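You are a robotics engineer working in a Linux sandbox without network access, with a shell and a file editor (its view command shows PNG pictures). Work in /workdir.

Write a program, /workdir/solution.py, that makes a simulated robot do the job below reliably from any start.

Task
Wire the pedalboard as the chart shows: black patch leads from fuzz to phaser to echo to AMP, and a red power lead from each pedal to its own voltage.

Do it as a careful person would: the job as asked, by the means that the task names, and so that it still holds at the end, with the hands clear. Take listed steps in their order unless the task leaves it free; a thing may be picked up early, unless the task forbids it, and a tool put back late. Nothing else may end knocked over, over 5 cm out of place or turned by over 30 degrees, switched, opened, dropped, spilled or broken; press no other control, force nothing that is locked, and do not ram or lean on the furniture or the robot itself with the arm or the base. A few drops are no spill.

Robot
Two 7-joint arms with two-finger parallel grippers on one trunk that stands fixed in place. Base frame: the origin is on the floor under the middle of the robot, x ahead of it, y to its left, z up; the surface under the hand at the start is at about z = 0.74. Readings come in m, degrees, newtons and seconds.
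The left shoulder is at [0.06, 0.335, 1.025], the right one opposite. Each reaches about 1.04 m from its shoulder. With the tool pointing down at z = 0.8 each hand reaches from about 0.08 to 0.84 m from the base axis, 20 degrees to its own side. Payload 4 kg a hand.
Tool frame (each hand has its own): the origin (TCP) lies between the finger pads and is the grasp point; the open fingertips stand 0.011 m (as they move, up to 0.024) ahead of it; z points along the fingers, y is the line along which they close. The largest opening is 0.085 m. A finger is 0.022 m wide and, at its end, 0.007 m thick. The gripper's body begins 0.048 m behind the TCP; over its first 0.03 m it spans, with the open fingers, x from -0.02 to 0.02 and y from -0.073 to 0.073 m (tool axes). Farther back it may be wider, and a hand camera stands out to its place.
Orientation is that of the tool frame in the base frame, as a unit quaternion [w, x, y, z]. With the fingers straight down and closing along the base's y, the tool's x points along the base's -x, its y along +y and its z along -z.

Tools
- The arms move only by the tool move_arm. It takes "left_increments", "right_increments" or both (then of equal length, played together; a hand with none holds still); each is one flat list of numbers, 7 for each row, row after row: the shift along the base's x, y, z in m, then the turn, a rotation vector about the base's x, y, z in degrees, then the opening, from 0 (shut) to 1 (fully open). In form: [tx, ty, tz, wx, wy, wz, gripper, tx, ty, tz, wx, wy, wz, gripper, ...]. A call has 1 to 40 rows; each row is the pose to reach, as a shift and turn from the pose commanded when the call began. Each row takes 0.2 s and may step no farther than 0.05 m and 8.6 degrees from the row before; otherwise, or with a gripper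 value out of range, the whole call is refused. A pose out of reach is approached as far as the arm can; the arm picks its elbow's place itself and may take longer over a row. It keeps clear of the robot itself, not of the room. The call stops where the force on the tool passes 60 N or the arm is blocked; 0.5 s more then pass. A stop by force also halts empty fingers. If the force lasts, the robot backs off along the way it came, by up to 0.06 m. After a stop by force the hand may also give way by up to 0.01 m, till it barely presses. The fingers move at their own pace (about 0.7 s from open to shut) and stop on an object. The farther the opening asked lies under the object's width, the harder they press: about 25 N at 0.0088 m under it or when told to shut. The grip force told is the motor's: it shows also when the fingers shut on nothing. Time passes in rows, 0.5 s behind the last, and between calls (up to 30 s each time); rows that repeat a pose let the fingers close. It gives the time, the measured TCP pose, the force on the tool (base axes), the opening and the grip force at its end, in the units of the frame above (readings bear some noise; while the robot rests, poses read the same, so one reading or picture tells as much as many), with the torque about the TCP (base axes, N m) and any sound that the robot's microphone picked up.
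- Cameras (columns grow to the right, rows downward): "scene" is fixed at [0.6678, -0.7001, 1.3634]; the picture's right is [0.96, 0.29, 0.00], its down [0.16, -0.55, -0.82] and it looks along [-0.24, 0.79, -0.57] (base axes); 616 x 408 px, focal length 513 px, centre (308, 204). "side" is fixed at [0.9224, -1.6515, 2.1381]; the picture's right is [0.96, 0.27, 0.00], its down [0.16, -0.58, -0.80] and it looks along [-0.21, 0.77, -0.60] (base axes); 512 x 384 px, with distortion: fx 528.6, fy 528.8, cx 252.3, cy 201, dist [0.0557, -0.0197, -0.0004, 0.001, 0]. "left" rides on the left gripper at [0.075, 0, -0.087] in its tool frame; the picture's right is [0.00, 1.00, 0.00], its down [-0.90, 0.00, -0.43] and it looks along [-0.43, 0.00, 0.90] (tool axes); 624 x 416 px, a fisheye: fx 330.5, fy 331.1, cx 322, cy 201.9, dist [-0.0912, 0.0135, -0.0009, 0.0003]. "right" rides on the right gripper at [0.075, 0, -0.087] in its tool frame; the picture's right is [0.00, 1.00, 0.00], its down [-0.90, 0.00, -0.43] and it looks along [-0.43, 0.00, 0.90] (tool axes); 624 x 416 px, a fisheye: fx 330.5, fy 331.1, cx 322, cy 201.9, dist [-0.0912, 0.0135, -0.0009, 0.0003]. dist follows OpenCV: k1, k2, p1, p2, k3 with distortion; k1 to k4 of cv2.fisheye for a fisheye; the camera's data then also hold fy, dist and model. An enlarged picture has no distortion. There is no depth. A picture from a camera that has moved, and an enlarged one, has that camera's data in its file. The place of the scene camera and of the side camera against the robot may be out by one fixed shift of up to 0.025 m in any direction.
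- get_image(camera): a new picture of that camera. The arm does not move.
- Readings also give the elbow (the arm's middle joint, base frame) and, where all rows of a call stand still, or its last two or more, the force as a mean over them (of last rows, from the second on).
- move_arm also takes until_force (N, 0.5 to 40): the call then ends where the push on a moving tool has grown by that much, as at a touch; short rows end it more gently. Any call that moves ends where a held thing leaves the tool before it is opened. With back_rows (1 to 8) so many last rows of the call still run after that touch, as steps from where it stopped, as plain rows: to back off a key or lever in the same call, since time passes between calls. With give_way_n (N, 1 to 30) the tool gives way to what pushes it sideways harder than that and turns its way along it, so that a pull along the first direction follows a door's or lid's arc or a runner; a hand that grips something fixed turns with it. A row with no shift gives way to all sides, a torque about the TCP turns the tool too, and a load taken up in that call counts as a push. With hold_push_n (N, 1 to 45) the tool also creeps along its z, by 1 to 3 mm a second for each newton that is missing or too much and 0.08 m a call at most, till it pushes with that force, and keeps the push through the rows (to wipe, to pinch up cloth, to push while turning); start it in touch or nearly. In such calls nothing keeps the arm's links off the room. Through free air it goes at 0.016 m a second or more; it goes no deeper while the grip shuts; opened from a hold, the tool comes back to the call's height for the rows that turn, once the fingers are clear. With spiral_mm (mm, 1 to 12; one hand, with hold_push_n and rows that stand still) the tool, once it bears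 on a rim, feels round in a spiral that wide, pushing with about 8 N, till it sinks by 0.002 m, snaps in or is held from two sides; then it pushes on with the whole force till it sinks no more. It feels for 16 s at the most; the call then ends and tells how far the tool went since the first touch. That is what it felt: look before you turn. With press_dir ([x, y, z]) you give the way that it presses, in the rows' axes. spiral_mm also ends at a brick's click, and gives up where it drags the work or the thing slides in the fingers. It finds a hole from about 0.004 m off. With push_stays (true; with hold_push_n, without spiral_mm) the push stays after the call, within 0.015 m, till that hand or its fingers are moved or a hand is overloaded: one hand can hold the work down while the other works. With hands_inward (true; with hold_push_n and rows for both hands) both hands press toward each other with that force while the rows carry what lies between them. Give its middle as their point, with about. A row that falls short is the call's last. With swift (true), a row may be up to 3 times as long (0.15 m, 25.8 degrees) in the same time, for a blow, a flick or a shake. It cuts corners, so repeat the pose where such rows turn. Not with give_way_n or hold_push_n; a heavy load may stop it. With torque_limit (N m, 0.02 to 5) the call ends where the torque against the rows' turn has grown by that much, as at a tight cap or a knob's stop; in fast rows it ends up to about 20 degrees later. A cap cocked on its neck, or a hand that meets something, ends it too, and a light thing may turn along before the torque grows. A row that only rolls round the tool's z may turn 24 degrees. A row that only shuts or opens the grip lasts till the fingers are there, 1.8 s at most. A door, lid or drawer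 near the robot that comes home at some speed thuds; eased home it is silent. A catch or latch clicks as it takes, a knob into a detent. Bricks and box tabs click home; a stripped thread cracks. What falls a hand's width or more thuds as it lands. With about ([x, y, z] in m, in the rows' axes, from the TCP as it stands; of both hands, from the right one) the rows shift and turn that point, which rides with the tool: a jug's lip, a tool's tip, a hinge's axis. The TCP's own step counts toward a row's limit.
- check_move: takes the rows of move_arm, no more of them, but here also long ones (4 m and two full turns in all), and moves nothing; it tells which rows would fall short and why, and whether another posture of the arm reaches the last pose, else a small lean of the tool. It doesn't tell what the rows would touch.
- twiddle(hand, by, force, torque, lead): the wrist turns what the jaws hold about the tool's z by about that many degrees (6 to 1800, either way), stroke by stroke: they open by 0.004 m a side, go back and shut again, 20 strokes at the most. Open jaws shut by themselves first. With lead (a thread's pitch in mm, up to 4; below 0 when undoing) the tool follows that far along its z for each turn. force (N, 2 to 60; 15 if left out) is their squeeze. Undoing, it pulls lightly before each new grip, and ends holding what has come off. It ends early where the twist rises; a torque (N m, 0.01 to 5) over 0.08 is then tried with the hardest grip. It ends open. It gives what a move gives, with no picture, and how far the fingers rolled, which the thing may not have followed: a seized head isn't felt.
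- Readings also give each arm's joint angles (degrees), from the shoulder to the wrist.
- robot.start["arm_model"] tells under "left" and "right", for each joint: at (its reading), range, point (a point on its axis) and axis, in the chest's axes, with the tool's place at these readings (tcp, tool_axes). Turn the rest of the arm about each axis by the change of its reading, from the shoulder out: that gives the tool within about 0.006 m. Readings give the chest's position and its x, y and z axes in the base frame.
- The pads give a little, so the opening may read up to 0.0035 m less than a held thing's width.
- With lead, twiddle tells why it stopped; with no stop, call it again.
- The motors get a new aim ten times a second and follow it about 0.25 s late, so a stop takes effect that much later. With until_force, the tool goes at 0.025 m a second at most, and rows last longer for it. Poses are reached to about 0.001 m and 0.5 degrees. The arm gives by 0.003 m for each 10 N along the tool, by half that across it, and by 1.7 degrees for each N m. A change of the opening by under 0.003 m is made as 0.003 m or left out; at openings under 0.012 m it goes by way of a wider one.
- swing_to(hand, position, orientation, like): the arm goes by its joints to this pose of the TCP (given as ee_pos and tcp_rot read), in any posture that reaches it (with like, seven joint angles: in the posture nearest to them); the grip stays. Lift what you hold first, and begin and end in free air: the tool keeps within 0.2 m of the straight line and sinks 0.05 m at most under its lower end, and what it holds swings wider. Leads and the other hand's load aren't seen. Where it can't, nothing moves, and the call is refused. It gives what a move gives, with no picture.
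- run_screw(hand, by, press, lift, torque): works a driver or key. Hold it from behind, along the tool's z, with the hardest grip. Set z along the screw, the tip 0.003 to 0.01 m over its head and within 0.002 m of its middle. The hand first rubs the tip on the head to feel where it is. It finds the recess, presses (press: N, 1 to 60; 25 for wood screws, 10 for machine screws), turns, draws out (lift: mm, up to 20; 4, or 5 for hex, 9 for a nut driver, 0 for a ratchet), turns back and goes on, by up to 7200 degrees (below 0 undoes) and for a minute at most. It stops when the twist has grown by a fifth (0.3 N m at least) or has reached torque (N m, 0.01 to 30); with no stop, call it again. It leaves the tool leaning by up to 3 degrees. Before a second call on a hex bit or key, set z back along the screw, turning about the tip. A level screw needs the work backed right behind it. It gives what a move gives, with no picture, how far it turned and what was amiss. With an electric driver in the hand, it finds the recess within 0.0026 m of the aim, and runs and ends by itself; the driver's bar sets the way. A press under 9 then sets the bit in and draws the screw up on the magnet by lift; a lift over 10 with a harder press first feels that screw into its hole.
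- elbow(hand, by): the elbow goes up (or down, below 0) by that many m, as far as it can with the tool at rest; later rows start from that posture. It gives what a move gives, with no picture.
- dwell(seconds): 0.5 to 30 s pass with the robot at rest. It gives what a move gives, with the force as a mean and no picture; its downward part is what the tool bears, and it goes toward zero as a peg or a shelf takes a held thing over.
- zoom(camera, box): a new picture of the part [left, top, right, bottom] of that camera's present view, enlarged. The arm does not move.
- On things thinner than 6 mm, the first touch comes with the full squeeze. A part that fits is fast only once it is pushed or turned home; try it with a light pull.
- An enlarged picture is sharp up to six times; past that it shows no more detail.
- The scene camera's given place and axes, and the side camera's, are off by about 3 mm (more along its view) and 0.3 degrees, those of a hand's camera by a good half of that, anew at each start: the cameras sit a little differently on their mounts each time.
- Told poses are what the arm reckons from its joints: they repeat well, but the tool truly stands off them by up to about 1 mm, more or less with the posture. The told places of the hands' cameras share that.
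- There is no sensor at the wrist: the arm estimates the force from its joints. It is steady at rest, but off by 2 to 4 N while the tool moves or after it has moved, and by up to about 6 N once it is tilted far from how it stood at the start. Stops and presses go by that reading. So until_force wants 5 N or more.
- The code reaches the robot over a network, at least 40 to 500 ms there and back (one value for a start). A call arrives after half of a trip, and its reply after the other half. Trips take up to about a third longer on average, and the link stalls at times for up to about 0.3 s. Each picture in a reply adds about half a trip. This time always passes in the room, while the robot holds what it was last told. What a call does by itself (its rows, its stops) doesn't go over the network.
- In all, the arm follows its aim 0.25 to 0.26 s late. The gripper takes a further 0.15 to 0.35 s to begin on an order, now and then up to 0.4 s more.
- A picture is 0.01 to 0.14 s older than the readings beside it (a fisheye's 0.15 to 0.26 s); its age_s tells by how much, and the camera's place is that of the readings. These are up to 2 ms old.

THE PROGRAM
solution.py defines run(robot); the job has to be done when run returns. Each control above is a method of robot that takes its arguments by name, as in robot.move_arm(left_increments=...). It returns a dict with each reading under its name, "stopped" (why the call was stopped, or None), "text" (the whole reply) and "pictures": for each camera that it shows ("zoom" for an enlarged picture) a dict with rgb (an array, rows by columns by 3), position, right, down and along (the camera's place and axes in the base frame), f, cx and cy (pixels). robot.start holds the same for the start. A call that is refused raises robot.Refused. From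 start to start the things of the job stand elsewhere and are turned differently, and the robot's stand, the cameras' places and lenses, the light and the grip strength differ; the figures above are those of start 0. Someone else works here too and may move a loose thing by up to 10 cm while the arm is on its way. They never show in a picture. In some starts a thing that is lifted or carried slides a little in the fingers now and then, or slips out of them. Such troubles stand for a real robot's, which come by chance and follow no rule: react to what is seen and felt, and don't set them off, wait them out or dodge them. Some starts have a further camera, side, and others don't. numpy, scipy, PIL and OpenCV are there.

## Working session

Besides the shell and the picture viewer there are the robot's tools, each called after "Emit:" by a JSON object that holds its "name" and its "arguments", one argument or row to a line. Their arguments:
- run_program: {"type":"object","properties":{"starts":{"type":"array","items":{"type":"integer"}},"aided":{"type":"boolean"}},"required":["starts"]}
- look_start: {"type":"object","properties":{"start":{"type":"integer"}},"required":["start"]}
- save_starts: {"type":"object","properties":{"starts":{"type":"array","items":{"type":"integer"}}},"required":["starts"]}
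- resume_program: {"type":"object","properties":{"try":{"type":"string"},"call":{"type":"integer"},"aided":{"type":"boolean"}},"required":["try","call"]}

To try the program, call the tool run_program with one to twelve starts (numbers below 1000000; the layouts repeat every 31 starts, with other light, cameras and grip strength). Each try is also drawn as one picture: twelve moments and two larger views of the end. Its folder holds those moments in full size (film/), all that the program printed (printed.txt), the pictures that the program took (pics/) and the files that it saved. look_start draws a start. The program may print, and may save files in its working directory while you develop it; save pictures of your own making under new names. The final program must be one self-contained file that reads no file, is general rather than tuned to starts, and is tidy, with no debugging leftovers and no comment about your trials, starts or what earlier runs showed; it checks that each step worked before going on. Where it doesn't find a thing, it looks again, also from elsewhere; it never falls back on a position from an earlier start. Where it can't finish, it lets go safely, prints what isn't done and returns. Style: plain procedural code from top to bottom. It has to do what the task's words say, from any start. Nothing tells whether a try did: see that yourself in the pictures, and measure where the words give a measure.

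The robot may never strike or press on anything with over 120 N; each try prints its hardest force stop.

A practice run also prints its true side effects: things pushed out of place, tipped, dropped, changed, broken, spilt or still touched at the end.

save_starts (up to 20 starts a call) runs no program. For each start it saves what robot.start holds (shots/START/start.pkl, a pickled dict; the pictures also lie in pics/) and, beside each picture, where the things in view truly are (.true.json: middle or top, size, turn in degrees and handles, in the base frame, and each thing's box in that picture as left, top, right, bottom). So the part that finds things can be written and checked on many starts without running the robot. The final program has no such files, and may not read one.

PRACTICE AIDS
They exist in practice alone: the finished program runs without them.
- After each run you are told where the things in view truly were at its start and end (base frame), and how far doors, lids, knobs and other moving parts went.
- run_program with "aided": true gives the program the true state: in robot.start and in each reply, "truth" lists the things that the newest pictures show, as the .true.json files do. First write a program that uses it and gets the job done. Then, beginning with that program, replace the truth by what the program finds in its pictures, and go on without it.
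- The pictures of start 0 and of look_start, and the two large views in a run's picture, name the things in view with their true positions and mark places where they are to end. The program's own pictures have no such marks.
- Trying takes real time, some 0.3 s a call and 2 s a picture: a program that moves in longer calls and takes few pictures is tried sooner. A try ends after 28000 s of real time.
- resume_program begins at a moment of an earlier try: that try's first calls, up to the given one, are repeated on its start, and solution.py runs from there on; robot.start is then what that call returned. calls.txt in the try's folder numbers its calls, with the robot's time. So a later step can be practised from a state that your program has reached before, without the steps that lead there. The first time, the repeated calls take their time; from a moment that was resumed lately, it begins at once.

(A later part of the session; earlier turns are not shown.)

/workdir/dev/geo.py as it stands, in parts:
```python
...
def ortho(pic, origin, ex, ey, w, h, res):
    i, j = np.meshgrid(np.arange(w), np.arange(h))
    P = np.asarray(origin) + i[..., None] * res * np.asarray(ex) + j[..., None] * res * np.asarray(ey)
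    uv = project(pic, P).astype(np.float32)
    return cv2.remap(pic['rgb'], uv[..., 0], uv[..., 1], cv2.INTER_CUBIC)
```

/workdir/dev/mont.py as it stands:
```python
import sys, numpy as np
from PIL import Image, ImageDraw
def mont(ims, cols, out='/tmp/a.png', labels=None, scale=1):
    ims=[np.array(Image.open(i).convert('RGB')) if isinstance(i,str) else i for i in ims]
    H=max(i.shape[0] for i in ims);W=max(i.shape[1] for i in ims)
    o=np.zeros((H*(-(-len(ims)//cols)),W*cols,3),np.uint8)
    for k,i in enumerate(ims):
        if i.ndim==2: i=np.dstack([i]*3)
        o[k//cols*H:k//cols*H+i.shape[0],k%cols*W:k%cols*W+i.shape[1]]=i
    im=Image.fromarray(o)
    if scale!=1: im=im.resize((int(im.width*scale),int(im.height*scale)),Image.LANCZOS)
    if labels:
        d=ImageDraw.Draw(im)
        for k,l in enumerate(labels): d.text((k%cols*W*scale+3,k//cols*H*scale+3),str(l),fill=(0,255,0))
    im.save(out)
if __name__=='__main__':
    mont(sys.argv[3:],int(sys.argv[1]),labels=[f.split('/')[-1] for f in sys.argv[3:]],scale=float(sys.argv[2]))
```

Emit:
{"name": "resume_program", "arguments": {
  "try": "runs/005_start0",
  "call": 27,
  "aided": true
}}

```text
start 0: the program ran to its end; ended at 98 s after 42 calls; force stops 0; side effects: none; picture: runs/009_start0/film.png
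truly, at the start (base frame, m): patch lead middle [0.26, 0.07, 0.743]; patch plug middle [0.342, -0.002, 0.746], turned -122.0 degrees; patch plug middle [0.36, 0.028, 0.746], turned 59.0 degrees; patch lead middle [0.4, 0.041, 0.743]; patch plug middle [0.425, -0.066, 0.746], turned -157.0 degrees; patch plug middle [0.458, -0.051, 0.746], turned -157.0 degrees; patch lead middle [0.432, 0.113, 0.747]; patch plug middle [0.504, 0.031, 0.746], turned -136.0 degrees; patch plug middle [0.515, 0.054, 0.748], turned -134.0 degrees; power lead middle [0.593, -0.231, 0.743]; power plug middle [0.508, -0.181, 0.745], turned 49.0 degrees; power plug middle [0.531, -0.155, 0.745], turned 49.0 degrees; power lead middle [0.607, -0.166, 0.743]; power plug middle [0.526, -0.11, 0.745], turned 45.0 degrees; power plug middle [0.551, -0.085, 0.745], turned 45.0 degrees; power lead middle [0.67, -0.131, 0.743]
truly, at the end (base frame, m): patch lead middle [0.26, 0.07, 0.743]; patch plug middle [0.342, -0.002, 0.746], turned -122.0 degrees; patch plug middle [0.36, 0.028, 0.746], turned 59.0 degrees; patch lead middle [0.614, -0.211, 0.763]; patch plug middle [0.509, -0.307, 0.675], turned 72.0 degrees; patch plug middle [0.752, -0.094, 0.786], turned 41.0 degrees; patch lead middle [0.432, 0.113, 0.747]; patch plug middle [0.504, 0.031, 0.746], turned -136.0 degrees; patch plug middle [0.515, 0.054, 0.748], turned -134.0 degrees; power lead middle [0.593, -0.232, 0.743]; power plug middle [0.508, -0.181, 0.745], turned 49.0 degrees; power plug middle [0.531, -0.155, 0.745], turned 49.0 degrees; power lead middle [0.66, -0.174, 0.753]; power plug middle [0.553, -0.127, 0.746], turned -133.0 degrees; power plug middle [0.72, -0.079, 0.786], turned -41.0 degrees; power lead middle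 [0.67, -0.131, 0.743]
 [ 0.7455 -0.1002  0.8053] -> [0.7453, -0.1002, 0.8051] F [-2.9, -0.3, -0.2] gap 0.0128 25.2 [-0.07, 0.1, -0.12] [] 70.5
go right [ 0.7455 -0.1002  0.8053] -> [0.7458, -0.1002, 0.8051] F [-0.7, 0.2, -0.4] gap 0.0236 0.1 [-0.11, -0.08, -0.04] [] 72.5
go right [ 0.7421 -0.1039  0.8853] -> [0.7411, -0.1045, 0.8852] F [1.2, -1.5, -1.8] gap 0.0236 0.1 [0.31, 0.27, -0.09] [] 74.2
go right [ 0.551 -0.085  0.88 ] -> [0.5515, -0.0851, 0.8801] F [1.1, -1.7, -0.2] gap 0.0265 0.1 [0.41, 0.19, -0.21] [] 77.3
go right [ 0.551 -0.085  0.8  ] -> [0.5514, -0.0848, 0.7993] F [0.7, -0.5, -1.0] gap 0.0265 0.0 [-0.04, 0.2, 0.04] [] 78.5
go right [ 0.551  -0.085   0.7655] -> [0.5513, -0.0851, 0.7652] F [-0.3, -0.3, -2.2] gap 0.0265 0.0 [0.15, 0.08, -0.07] [] 80.2
go right [ 0.551  -0.085   0.7655] -> [0.5513, -0.0852, 0.7652] F [-0.1, -0.5, -2.2] gap 0.0108 25.2 [0.18, 0.1, -0.06] [] 82.2
go right [ 0.551 -0.085  0.86 ] -> [0.551, -0.0854, 0.8601] F [-0.9, -2.6, -0.3] gap 0.0108 25.4 [0.44, -0.01, -0.03] [] 83.7
go right [ 0.6631 -0.143   0.826 ] -> [0.6635, -0.1428, 0.8261] F [-1.8, -2.4, -0.9] gap 0.0108 24.2 [0.38, -0.12, -0.23] [] 86.6
go right [ 0.7034 -0.0993  0.806 ] -> [0.7033, -0.0997, 0.8056] F [-0.6, -1.5, 0.6] gap 0.0108 24.4 [0.22, -0.07, -0.21] [] 88.2
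jack 11 0.47321197 -0.0014 -0.0012000000000000001
[ 0.73073944 -0.06761995  0.786     ]
go right [ 0.7107 -0.0893  0.806 ] -> [0.7108, -0.0887, 0.8054] F [-0.7, -1.5, 1.0] gap 0.0108 24.7 [0.33, -0.12, -0.12] [] 89.4
go right [ 0.7162 -0.0834  0.806 ] -> [0.7139, -0.0839, 0.8056] F [-5.6, -5.6, 0.2] gap 0.0108 24.7 [0.44, -0.05, 0.08] [] 90.5
      depth 0.0011 push 7.9
go right [ 0.7182 -0.0812  0.806 ] -> [0.7152, -0.0822, 0.8056] F [-8.1, -8.2, 1.8] gap 0.0108 24.8 [0.62, 0.04, 0.03] [] 91.3
      depth 0.0032 push 11.5
go right [ 0.7202 -0.079   0.806 ] -> [0.7161, -0.0816, 0.8057] F [-11.5, -9.8, 2.3] gap 0.0108 24.7 [0.5, 0.24, 0.09] [] 92.1
      depth 0.0043 push 15.0
go right [ 0.7223 -0.0768  0.806 ] -> [0.7187, -0.0788, 0.8057] F [-9.6, -8.4, 1.8] gap 0.0108 24.3 [0.56, 0.24, 0.0] ['heard: snap'] 92.9
      depth 0.0081 push 12.7
go right [ 0.7187 -0.0788  0.8057] -> [0.7185, -0.0788, 0.8056] F [0.0, -3.8, -1.6] gap 0.0108 24.3 [0.58, 0.07, -0.09] [] 94.0
go right [ 0.7187 -0.0788  0.8057] -> [0.7185, -0.0788, 0.8056] F [0.6, -3.4, -1.5] gap 0.0236 0.0 [0.59, 0.05, -0.09] [] 95.8
go right [ 0.7153 -0.0825  0.8857] -> [0.715, -0.083, 0.8862] F [-1.2, -1.2, -0.9] gap 0.0236 0.0 [0.12, -0.15, -0.12] [] 97.5
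```

```bash
cd /workdir; d=$(ls -d runs/* | tail -1); cat $d/printed.txt | sed 's/^go right.*gap//; s/: the force on the tool changed.*got//' | cut -c1-200 | paste -sd' ' | sed 's/push \([-0-9.]*\)/push \1\n/g'; python3 dev/mont.py 4 0.7 $(ls $d/pics/*.png | tail -13)
```

```text
 0.0128 24.7 [0.2, 0.18, -0.05] [] 58.9  0.0128 25.3 [0.29, 0.0, -0.08] [] 60.3 jack 12 0.90540284 -0.002 0.0 [ 0.75443226 -0.09125781  0.786     ]  0.0128 24.8 [0.21, -0.03, -0.14] [] 61.5  0.0128 25.1 [0.45, -0.15, 0.13] [] 62.8       depth 0.0061 push 3.2
  0.0128 24.7 [0.15, -0.11, 0.0] [] 64.2       depth 0.0133 push 6.3
  0.0128 25.0 [0.12, -0.03, -0.15] [] 65.4       depth 0.0201 push 7.9
  0.0128 24.9 [0.09, 0.04, 0.03] [] 66.4       depth 0.0214 push 13.0
  0.0128 25.2 [0.02, 0.13, -0.04] [] 67.3       depth 0.0254 push 11.0
  0.0128 24.8 [0.03, 0.1, -0.05] [] 68.3       depth 0.0293 push 11.7
  0.0128 24.6 [0.09, 0.07, -0.06] ['heard: snap'] 69.3       depth 0.0324 push 13.2
  0.0128 25.2 [-0.07, 0.1, -0.12] [] 70.5  0.0236 0.1 [-0.11, -0.08, -0.04] [] 72.5  0.0236 0.1 [0.31, 0.27, -0.09] [] 74.2  0.0265 0.1 [0.41, 0.19, -0.21] [] 77.3  0.0265 0.0 [-0.04, 0.2, 0.04] [] 78.5  0.0265 0.0 [0.15, 0.08, -0.07] [] 80.2  0.0108 25.2 [0.18, 0.1, -0.06] [] 82.2  0.0108 25.4 [0.44, -0.01, -0.03] [] 83.7  0.0108 24.2 [0.38, -0.12, -0.23] [] 86.6  0.0108 24.4 [0.22, -0.07, -0.21] [] 88.2 jack 11 0.47321197 -0.0014 -0.0012000000000000001 [ 0.73073944 -0.06761995  0.786     ]  0.0108 24.7 [0.33, -0.12, -0.12] [] 89.4  0.0108 24.7 [0.44, -0.05, 0.08] [] 90.5       depth 0.0011 push 7.9
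  0.0108 24.8 [0.62, 0.04, 0.03] [] 91.3       depth 0.0032 push 11.5
  0.0108 24.7 [0.5, 0.24, 0.09] [] 92.1       depth 0.0043 push 15.0
  0.0108 24.3 [0.56, 0.24, 0.0] ['heard: snap'] 92.9       depth 0.0081 push 12.7
  0.0108 24.3 [0.58, 0.07, -0.09] [] 94.0  0.0236 0.0 [0.59, 0.05, -0.09] [] 95.8  0.0236 0.0 [0.12, -0.15, -0.12] [] 97.5
```

View /tmp/a.png

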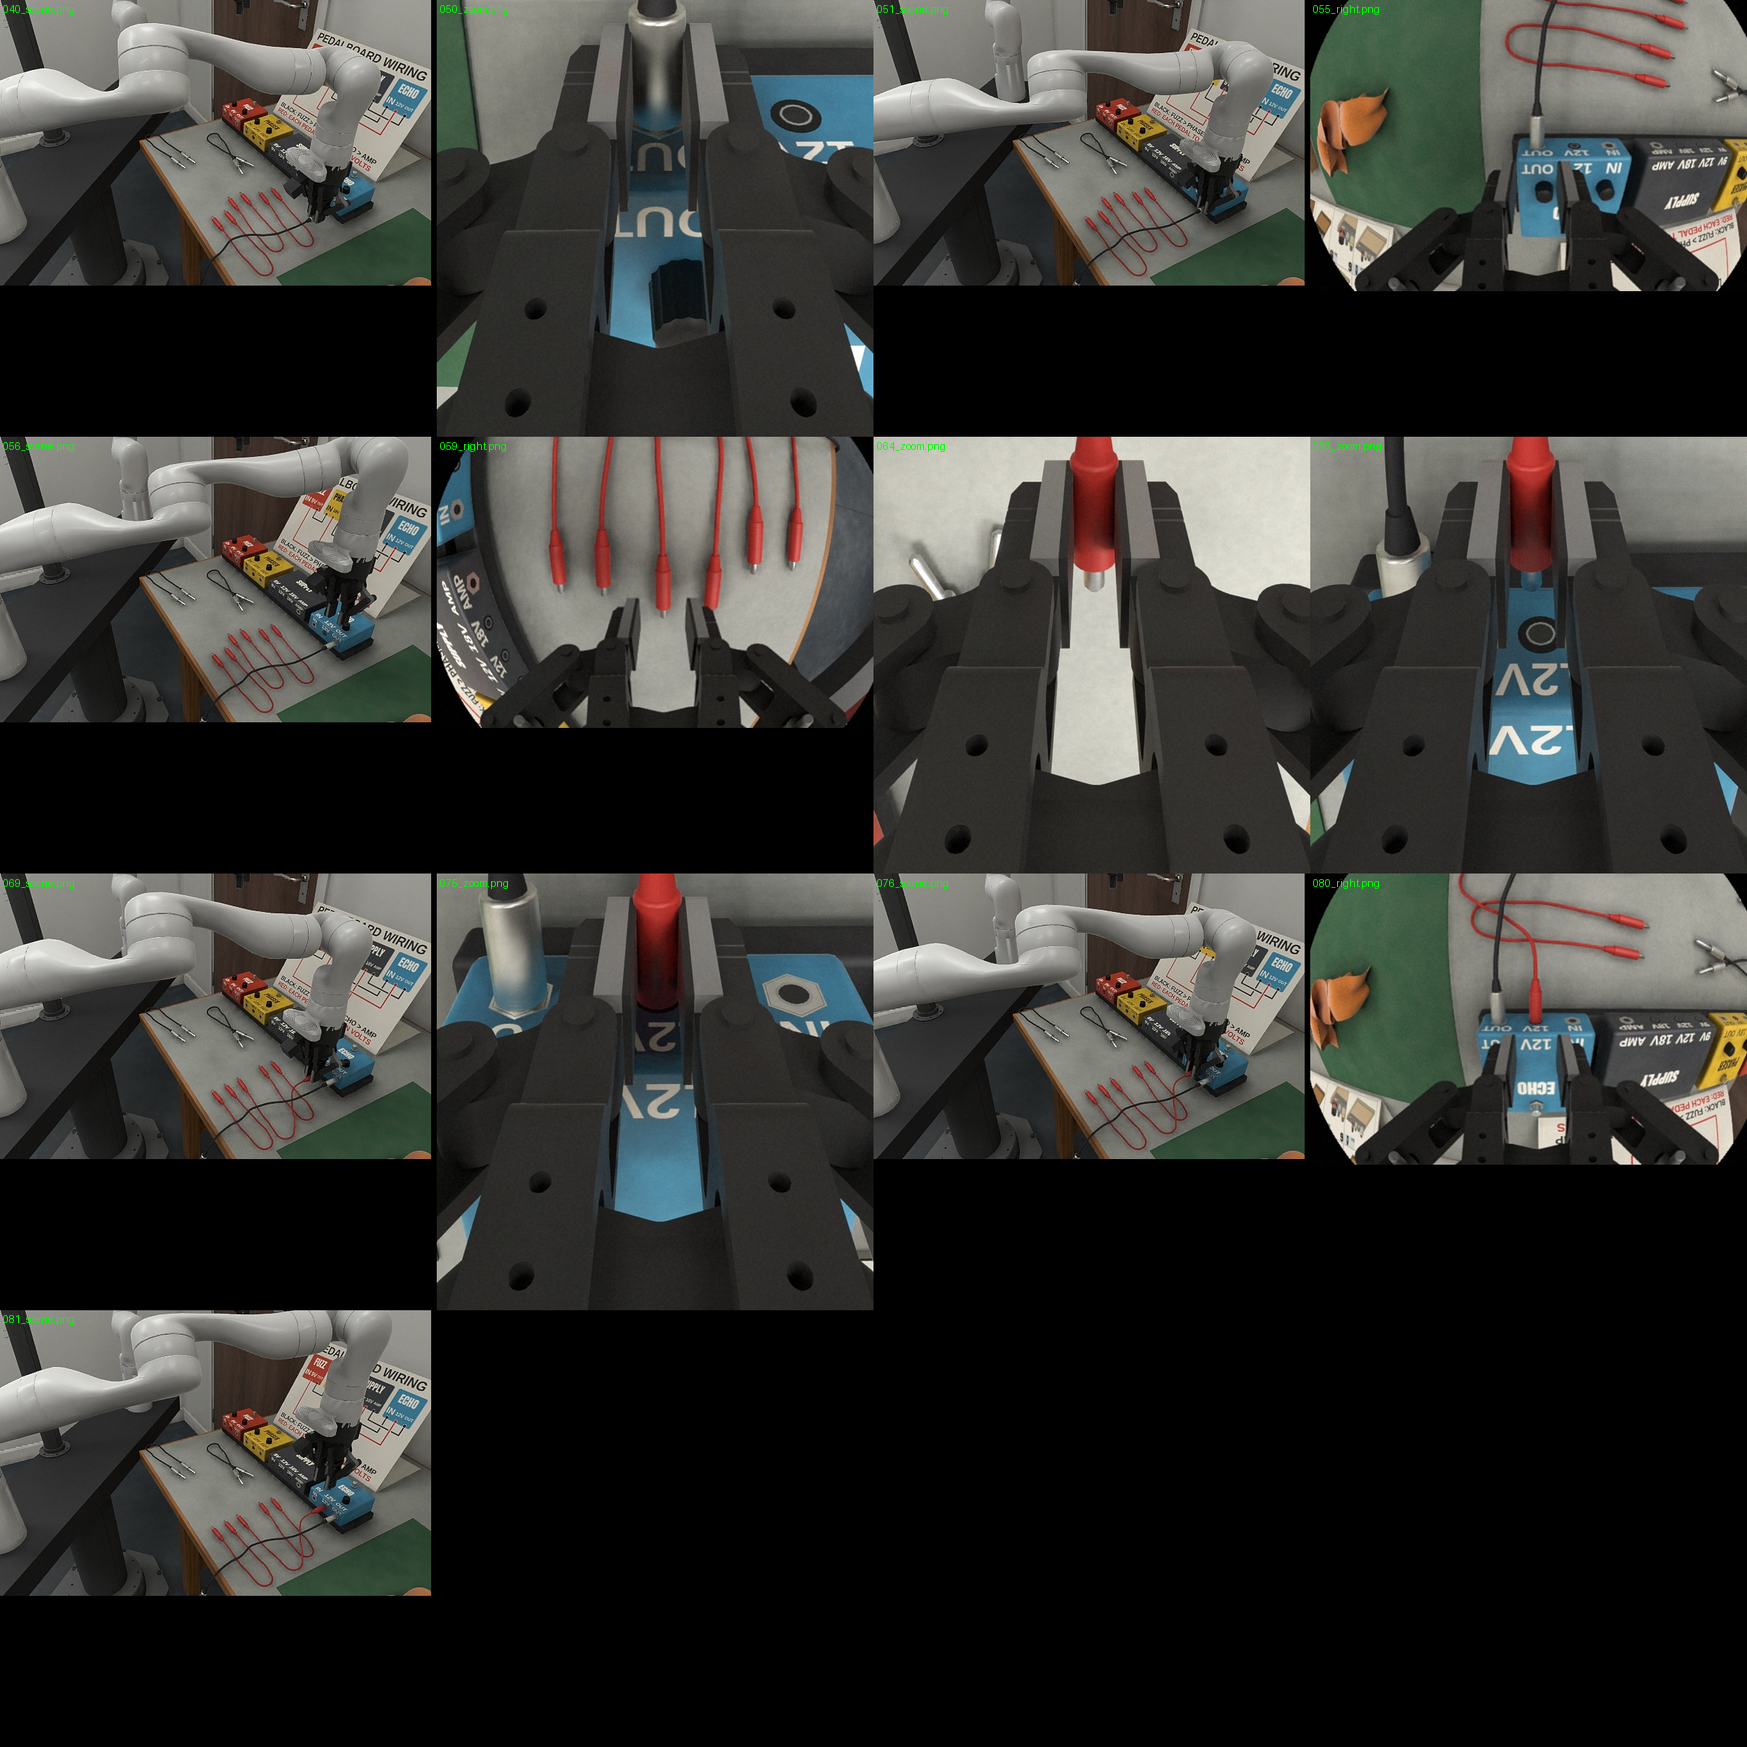

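```bash
cd /workdir/dev && cat > t5.py <<'EOF'
from geo import *
from mont import mont
import pickle
L=pickle.load(open('../runs/009_start0/log.pkl','rb'))
S=pickle.load(open('../shots/0/start.pkl','rb'))['pictures']['scene']
P=[r['pictures']['scene'] for r in L if 'scene' in r['pictures']]
Y = 47.3; n = np.array([np.cos(np.radians(Y)), np.sin(np.radians(Y)), 0]); u = np.array([n[1], -n[0], 0]); O = np.array([0.4106, 0.2233, 0.786])
for name,uu in (('fuzz',0.034),('phaser',.154),('supply',.28),('echo',.434)):
    a=ortho(S,O+(uu-.04)*u+.09*n+[0,0,.024],u,-n,160,160,5e-4).astype(np.float32).mean(2)
    out=[]
    for p in P:
        b=ortho(p,O+(uu-.055)*u+.105*n+[0,0,.024],u,-n,220,220,5e-4).astype(np.float32).mean(2)
        sc=cv2.matchTemplate(b,a,cv2.TM_CCOEFF_NORMED);y,x=np.unravel_index(sc.argmax(),sc.shape)
        out.append((round(float(sc.max()),2),(x-30)/2,-(y-30)/2))
    print(name,[tuple(float(v) for v in o) for o in out])
import glob
mont(sorted(glob.glob('../runs/009_start0/film/*'))[:12:1][0:12:2],3)
EOF
python3 t5.py
```

```text
fuzz [(0.99, 0.0, 0.0), (0.99, 0.0, 0.0), (0.99, 0.0, 0.0), (0.99, 0.0, 0.0), (0.98, 0.0, 0.0), (0.98, 0.0, 0.0)]
phaser [(0.99, 0.0, 0.0), (0.99, 0.0, 0.0), (0.99, 0.0, 0.0), (0.99, 0.0, 0.0), (0.99, 0.0, 0.0), (0.99, 0.0, 0.0)]
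supply [(0.34, 0.0, 0.0), (0.98, 0.0, 0.0), (0.99, 0.0, 0.0), (0.38, 0.0, 0.0), (0.81, 0.0, 0.0), (0.99, 0.0, 0.0)]
echo [(0.29, 0.0, 0.0), (0.03, -15.0, 11.0), (0.6, 0.0, 0.0), (0.6, 0.0, 0.0), (0.26, 0.0, 0.0), (0.98, 0.0, 0.0)]
```

View /tmp/a.png

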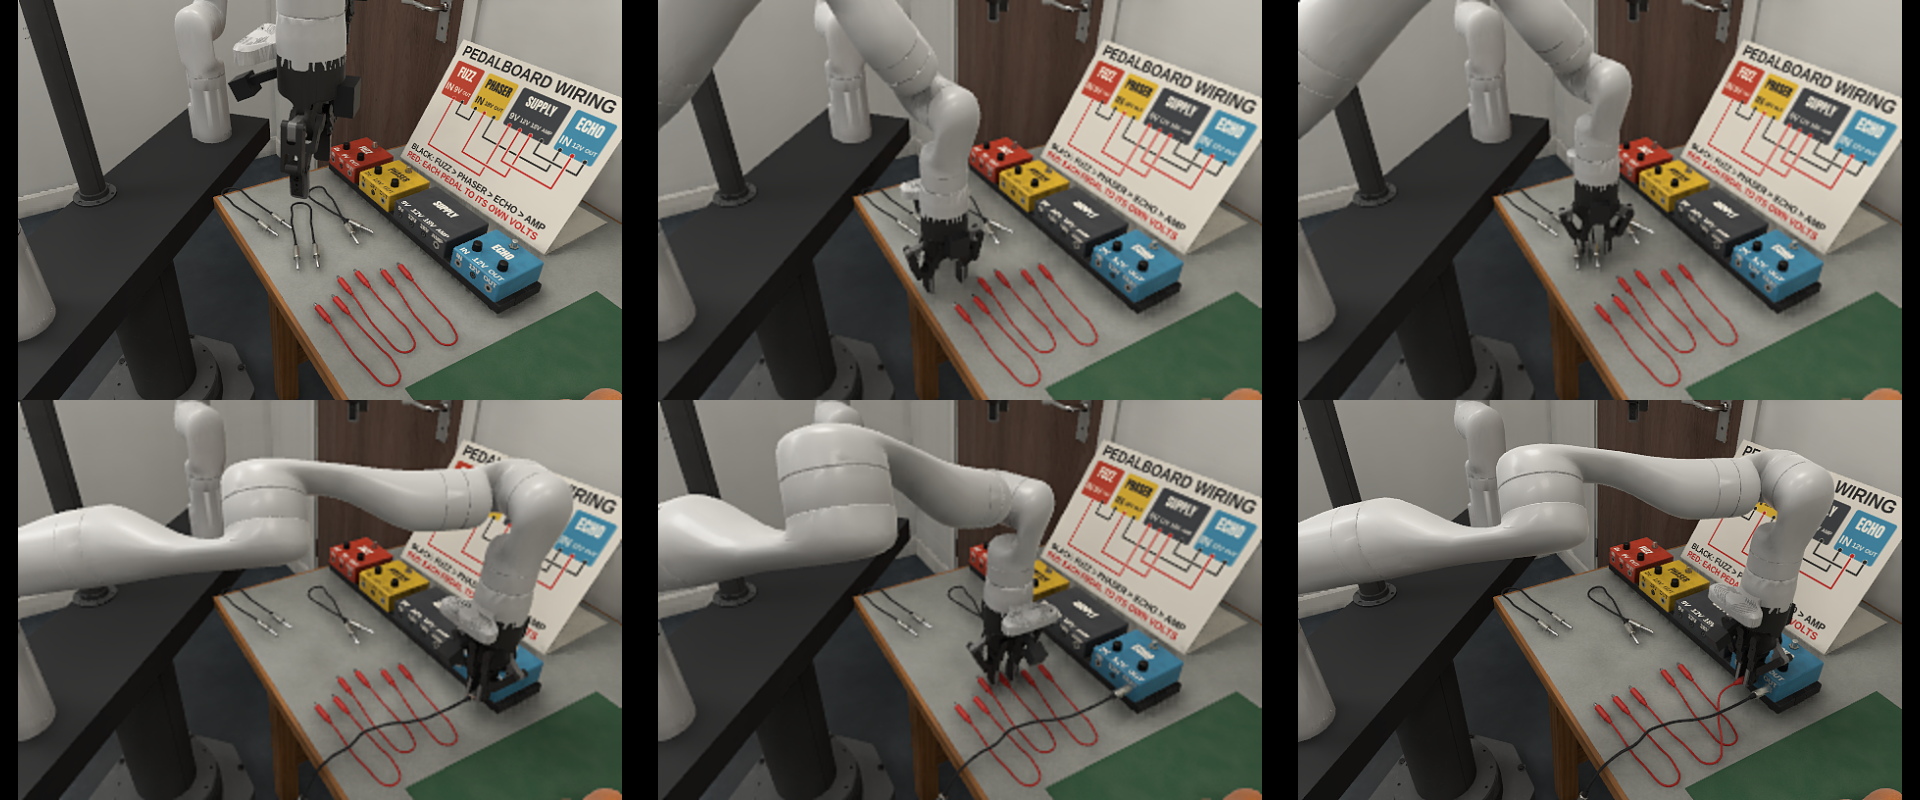

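```bash
cd /workdir/dev && cat > t6.py <<'EOF'
from geo import *
from mont import mont
import pickle,time
BOXES=[('red',0.034,0.05),('yellow',0.154,0.05),('dark',0.294,0.07),('blue',0.434,0.05)]
def colours(rgb):
    c=cv2.GaussianBlur(rgb.astype(np.float32),(0,0),1.0)
    r,g,b=np.moveaxis(c/(c.sum(2,keepdims=True)+30),2,0)
    ramp=lambda x,a,b: np.clip((x-a)/(b-a),0,1)
    red=ramp(r-g,0.15,0.28)*ramp(g-b,0.14,0.08)
    yellow=ramp(g-b,0.12,0.22)*ramp(r-g,-0.03,0.02)*ramp(r-g,0.24,0.17)
    blue=ramp(b-r,0.12,0.2)*ramp(g-r,0.06,0.12)
    return np.dstack([red,yellow,blue])
def rough(pics,z):
    res=0.008; N=200; org=np.array([-0.2,-0.9,z])
    tot=0
    for p in pics:
        tot=tot+ortho(dict(p,rgb=colours(p['rgb'])),org,[1,0,0],[0,1,0],N,N+25,res).clip(0,1)
    tot=np.float32(tot)
    gy,gx=(np.mgrid[-36:37,-36:37]*res)
    best=[]
    for yaw in range(-180,180,3):
        c,s=np.cos(np.radians(yaw)),np.sin(np.radians(yaw))
        u=gx*s-gy*c+0.234; d=gx*c+gy*s
        sc=[]
        for k,uc in enumerate((0.034,0.154,0.434)):
            m=np.maximum(abs(u-uc),abs(d)); inn=(m<0.047); out=(m>0.06)&(m<0.085)&(d>-0.05)
            K=np.float32(inn/inn.sum()-0.5*out/out.sum())
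            sc.append(cv2.filter2D(tot[...,k],-1,K,borderType=cv2.BORDER_CONSTANT))
        S=np.sqrt(np.maximum(sc,0)).sum(0)
        y,x=np.unravel_index(S.argmax(),S.shape)
        best.append((S[y,x],yaw,org[0]+x*res-0.05*c-0.234*s,org[1]+y*res-0.05*s+0.234*c))
    best.sort(reverse=True)
    b=best[0]; second=[q for q in best if abs(q[1]-b[1])>20 or np.hypot(q[2]-b[2],q[3]-b[3])>0.1][0]
    return b,second[0]
if __name__=='__main__':
  out={};tiles=[]
  for i in range(31):
    s=pickle.load(open(f'../shots/{i}/start.pkl','rb'));t=time.time()
    b,sec=rough([s['pictures'][c] for c in ('scene','left','right')],0.81); out[i]=b
    n=np.array([np.cos(np.radians(b[1])),np.sin(np.radians(b[1])),0]);u=np.array([n[1],-n[0],0]);O=np.array([b[2],b[3],0])
    dist=lambda uu,sh:round(float(np.linalg.norm((O+uu*u-0.015*n)[:2]-[0.06,sh])),2)
    print(i,np.round(b,3),round(float(sec),2),'R',dist(.034,-.335),dist(.468,-.335),'L',dist(.034,.335),dist(.243,.335),dist(.468,.335),round(time.time()-t,1))
    tiles.append(ortho(s['pictures']['scene'],O-0.05*u+0.13*n+[0,0,.81],u,-n,460,150,0.00125))
  pickle.dump(out,open('rough.pkl','wb')); mont(tiles,4,labels=list(range(31)))
EOF
python3 t6.py
```

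```text
0 [ 4.128 51.     0.403  0.216] 2.88 R 0.63 0.74 L 0.39 0.59 0.82 0.8
1 [ 3.959 51.     0.403  0.192] 2.86 R 0.61 0.73 L 0.4 0.61 0.83 0.8
2 [ 3.56  39.     0.462  0.29 ] 2.94 R 0.72 0.73 L 0.42 0.59 0.8 0.8
3 [ 4.237  0.     0.486 -0.082] 2.83 R 0.47 0.46 L 0.61 0.78 0.98 0.8
4 [ 4.242  0.     0.478 -0.09 ] 2.71 R 0.45 0.46 L 0.61 0.78 0.98 0.8
5 [ 3.869 48.     0.401  0.131] 3.09 R 0.56 0.69 L 0.43 0.64 0.86 0.8
6 [ 4.022 39.     0.454  0.186] 2.81 R 0.63 0.69 L 0.44 0.64 0.85 0.8
7 [ 3.827 48.     0.457  0.275] 2.79 R 0.71 0.79 L 0.42 0.61 0.83 0.8
8 [ 4.326 -3.     0.482 -0.088] 2.84 R 0.46 0.44 L 0.61 0.77 0.97 0.8
9 [ 4.015 48.     0.441  0.171] 3.2 R 0.62 0.74 L 0.44 0.65 0.87 0.8
10 [ 4.228  0.     0.438 -0.05 ] 2.73 R 0.44 0.41 L 0.55 0.73 0.93 0.8
11 [ 3.647 48.     0.409  0.203] 2.81 R 0.62 0.72 L 0.4 0.6 0.82 0.8
12 [ 4.057 45.     0.439  0.23 ] 3.17 R 0.66 0.73 L 0.42 0.61 0.83 0.8
13 [ 3.743 48.     0.417  0.163] 3.2 R 0.6 0.72 L 0.42 0.63 0.85 0.8
14 [ 4.102 54.     0.421  0.285] 3.21 R 0.7 0.8 L 0.39 0.59 0.81 0.8
15 [ 3.711 48.     0.465  0.123] 2.84 R 0.6 0.75 L 0.49 0.69 0.92 0.8
16 [ 4.286  0.     0.534 -0.034] 3.11 R 0.53 0.49 L 0.61 0.77 0.95 0.8
17 [ 3.668 42.     0.462  0.128] 2.99 R 0.6 0.71 L 0.48 0.68 0.9 0.8
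18 [ 3.996  0.     0.526 -0.034] 2.87 R 0.52 0.48 L 0.6 0.76 0.95 0.8
19 [ 3.842 48.     0.401  0.219] 2.78 R 0.63 0.72 L 0.39 0.59 0.81 0.8
20 [ 4.179 45.     0.447  0.262] 3.05 R 0.69 0.75 L 0.41 0.6 0.82 0.8
21 [ 3.876 45.     0.471  0.302] 3.22 R 0.74 0.79 L 0.43 0.61 0.82 0.8
22 [ 3.517 48.     0.401  0.131] 2.75 R 0.56 0.69 L 0.43 0.64 0.86 0.9
23 [ 4.145  0.     0.486 -0.106] 2.85 R 0.45 0.48 L 0.63 0.8 1.0 0.8
24 [ 3.991 48.     0.433  0.315] 3.23 R 0.73 0.78 L 0.39 0.58 0.79 0.8
25 [ 4.292 54.     0.437  0.301] 3.07 R 0.72 0.82 L 0.4 0.6 0.81 0.8
26 [ 4.06  48.     0.417  0.235] 3.09 R 0.65 0.74 L 0.4 0.59 0.81 0.8
27 [ 4.352  0.     0.486 -0.098] 3.01 R 0.46 0.47 L 0.62 0.79 0.99 0.8
28 [ 3.92  45.     0.439  0.23 ] 3.12 R 0.66 0.73 L 0.42 0.61 0.83 0.8
29 [ 3.883 48.     0.393  0.203] 3.02 R 0.61 0.7 L 0.39 0.59 0.81 0.8
30 [ 3.568 48.     0.417  0.219] 2.9 R 0.64 0.73 L 0.4 0.6 0.82 0.8
```

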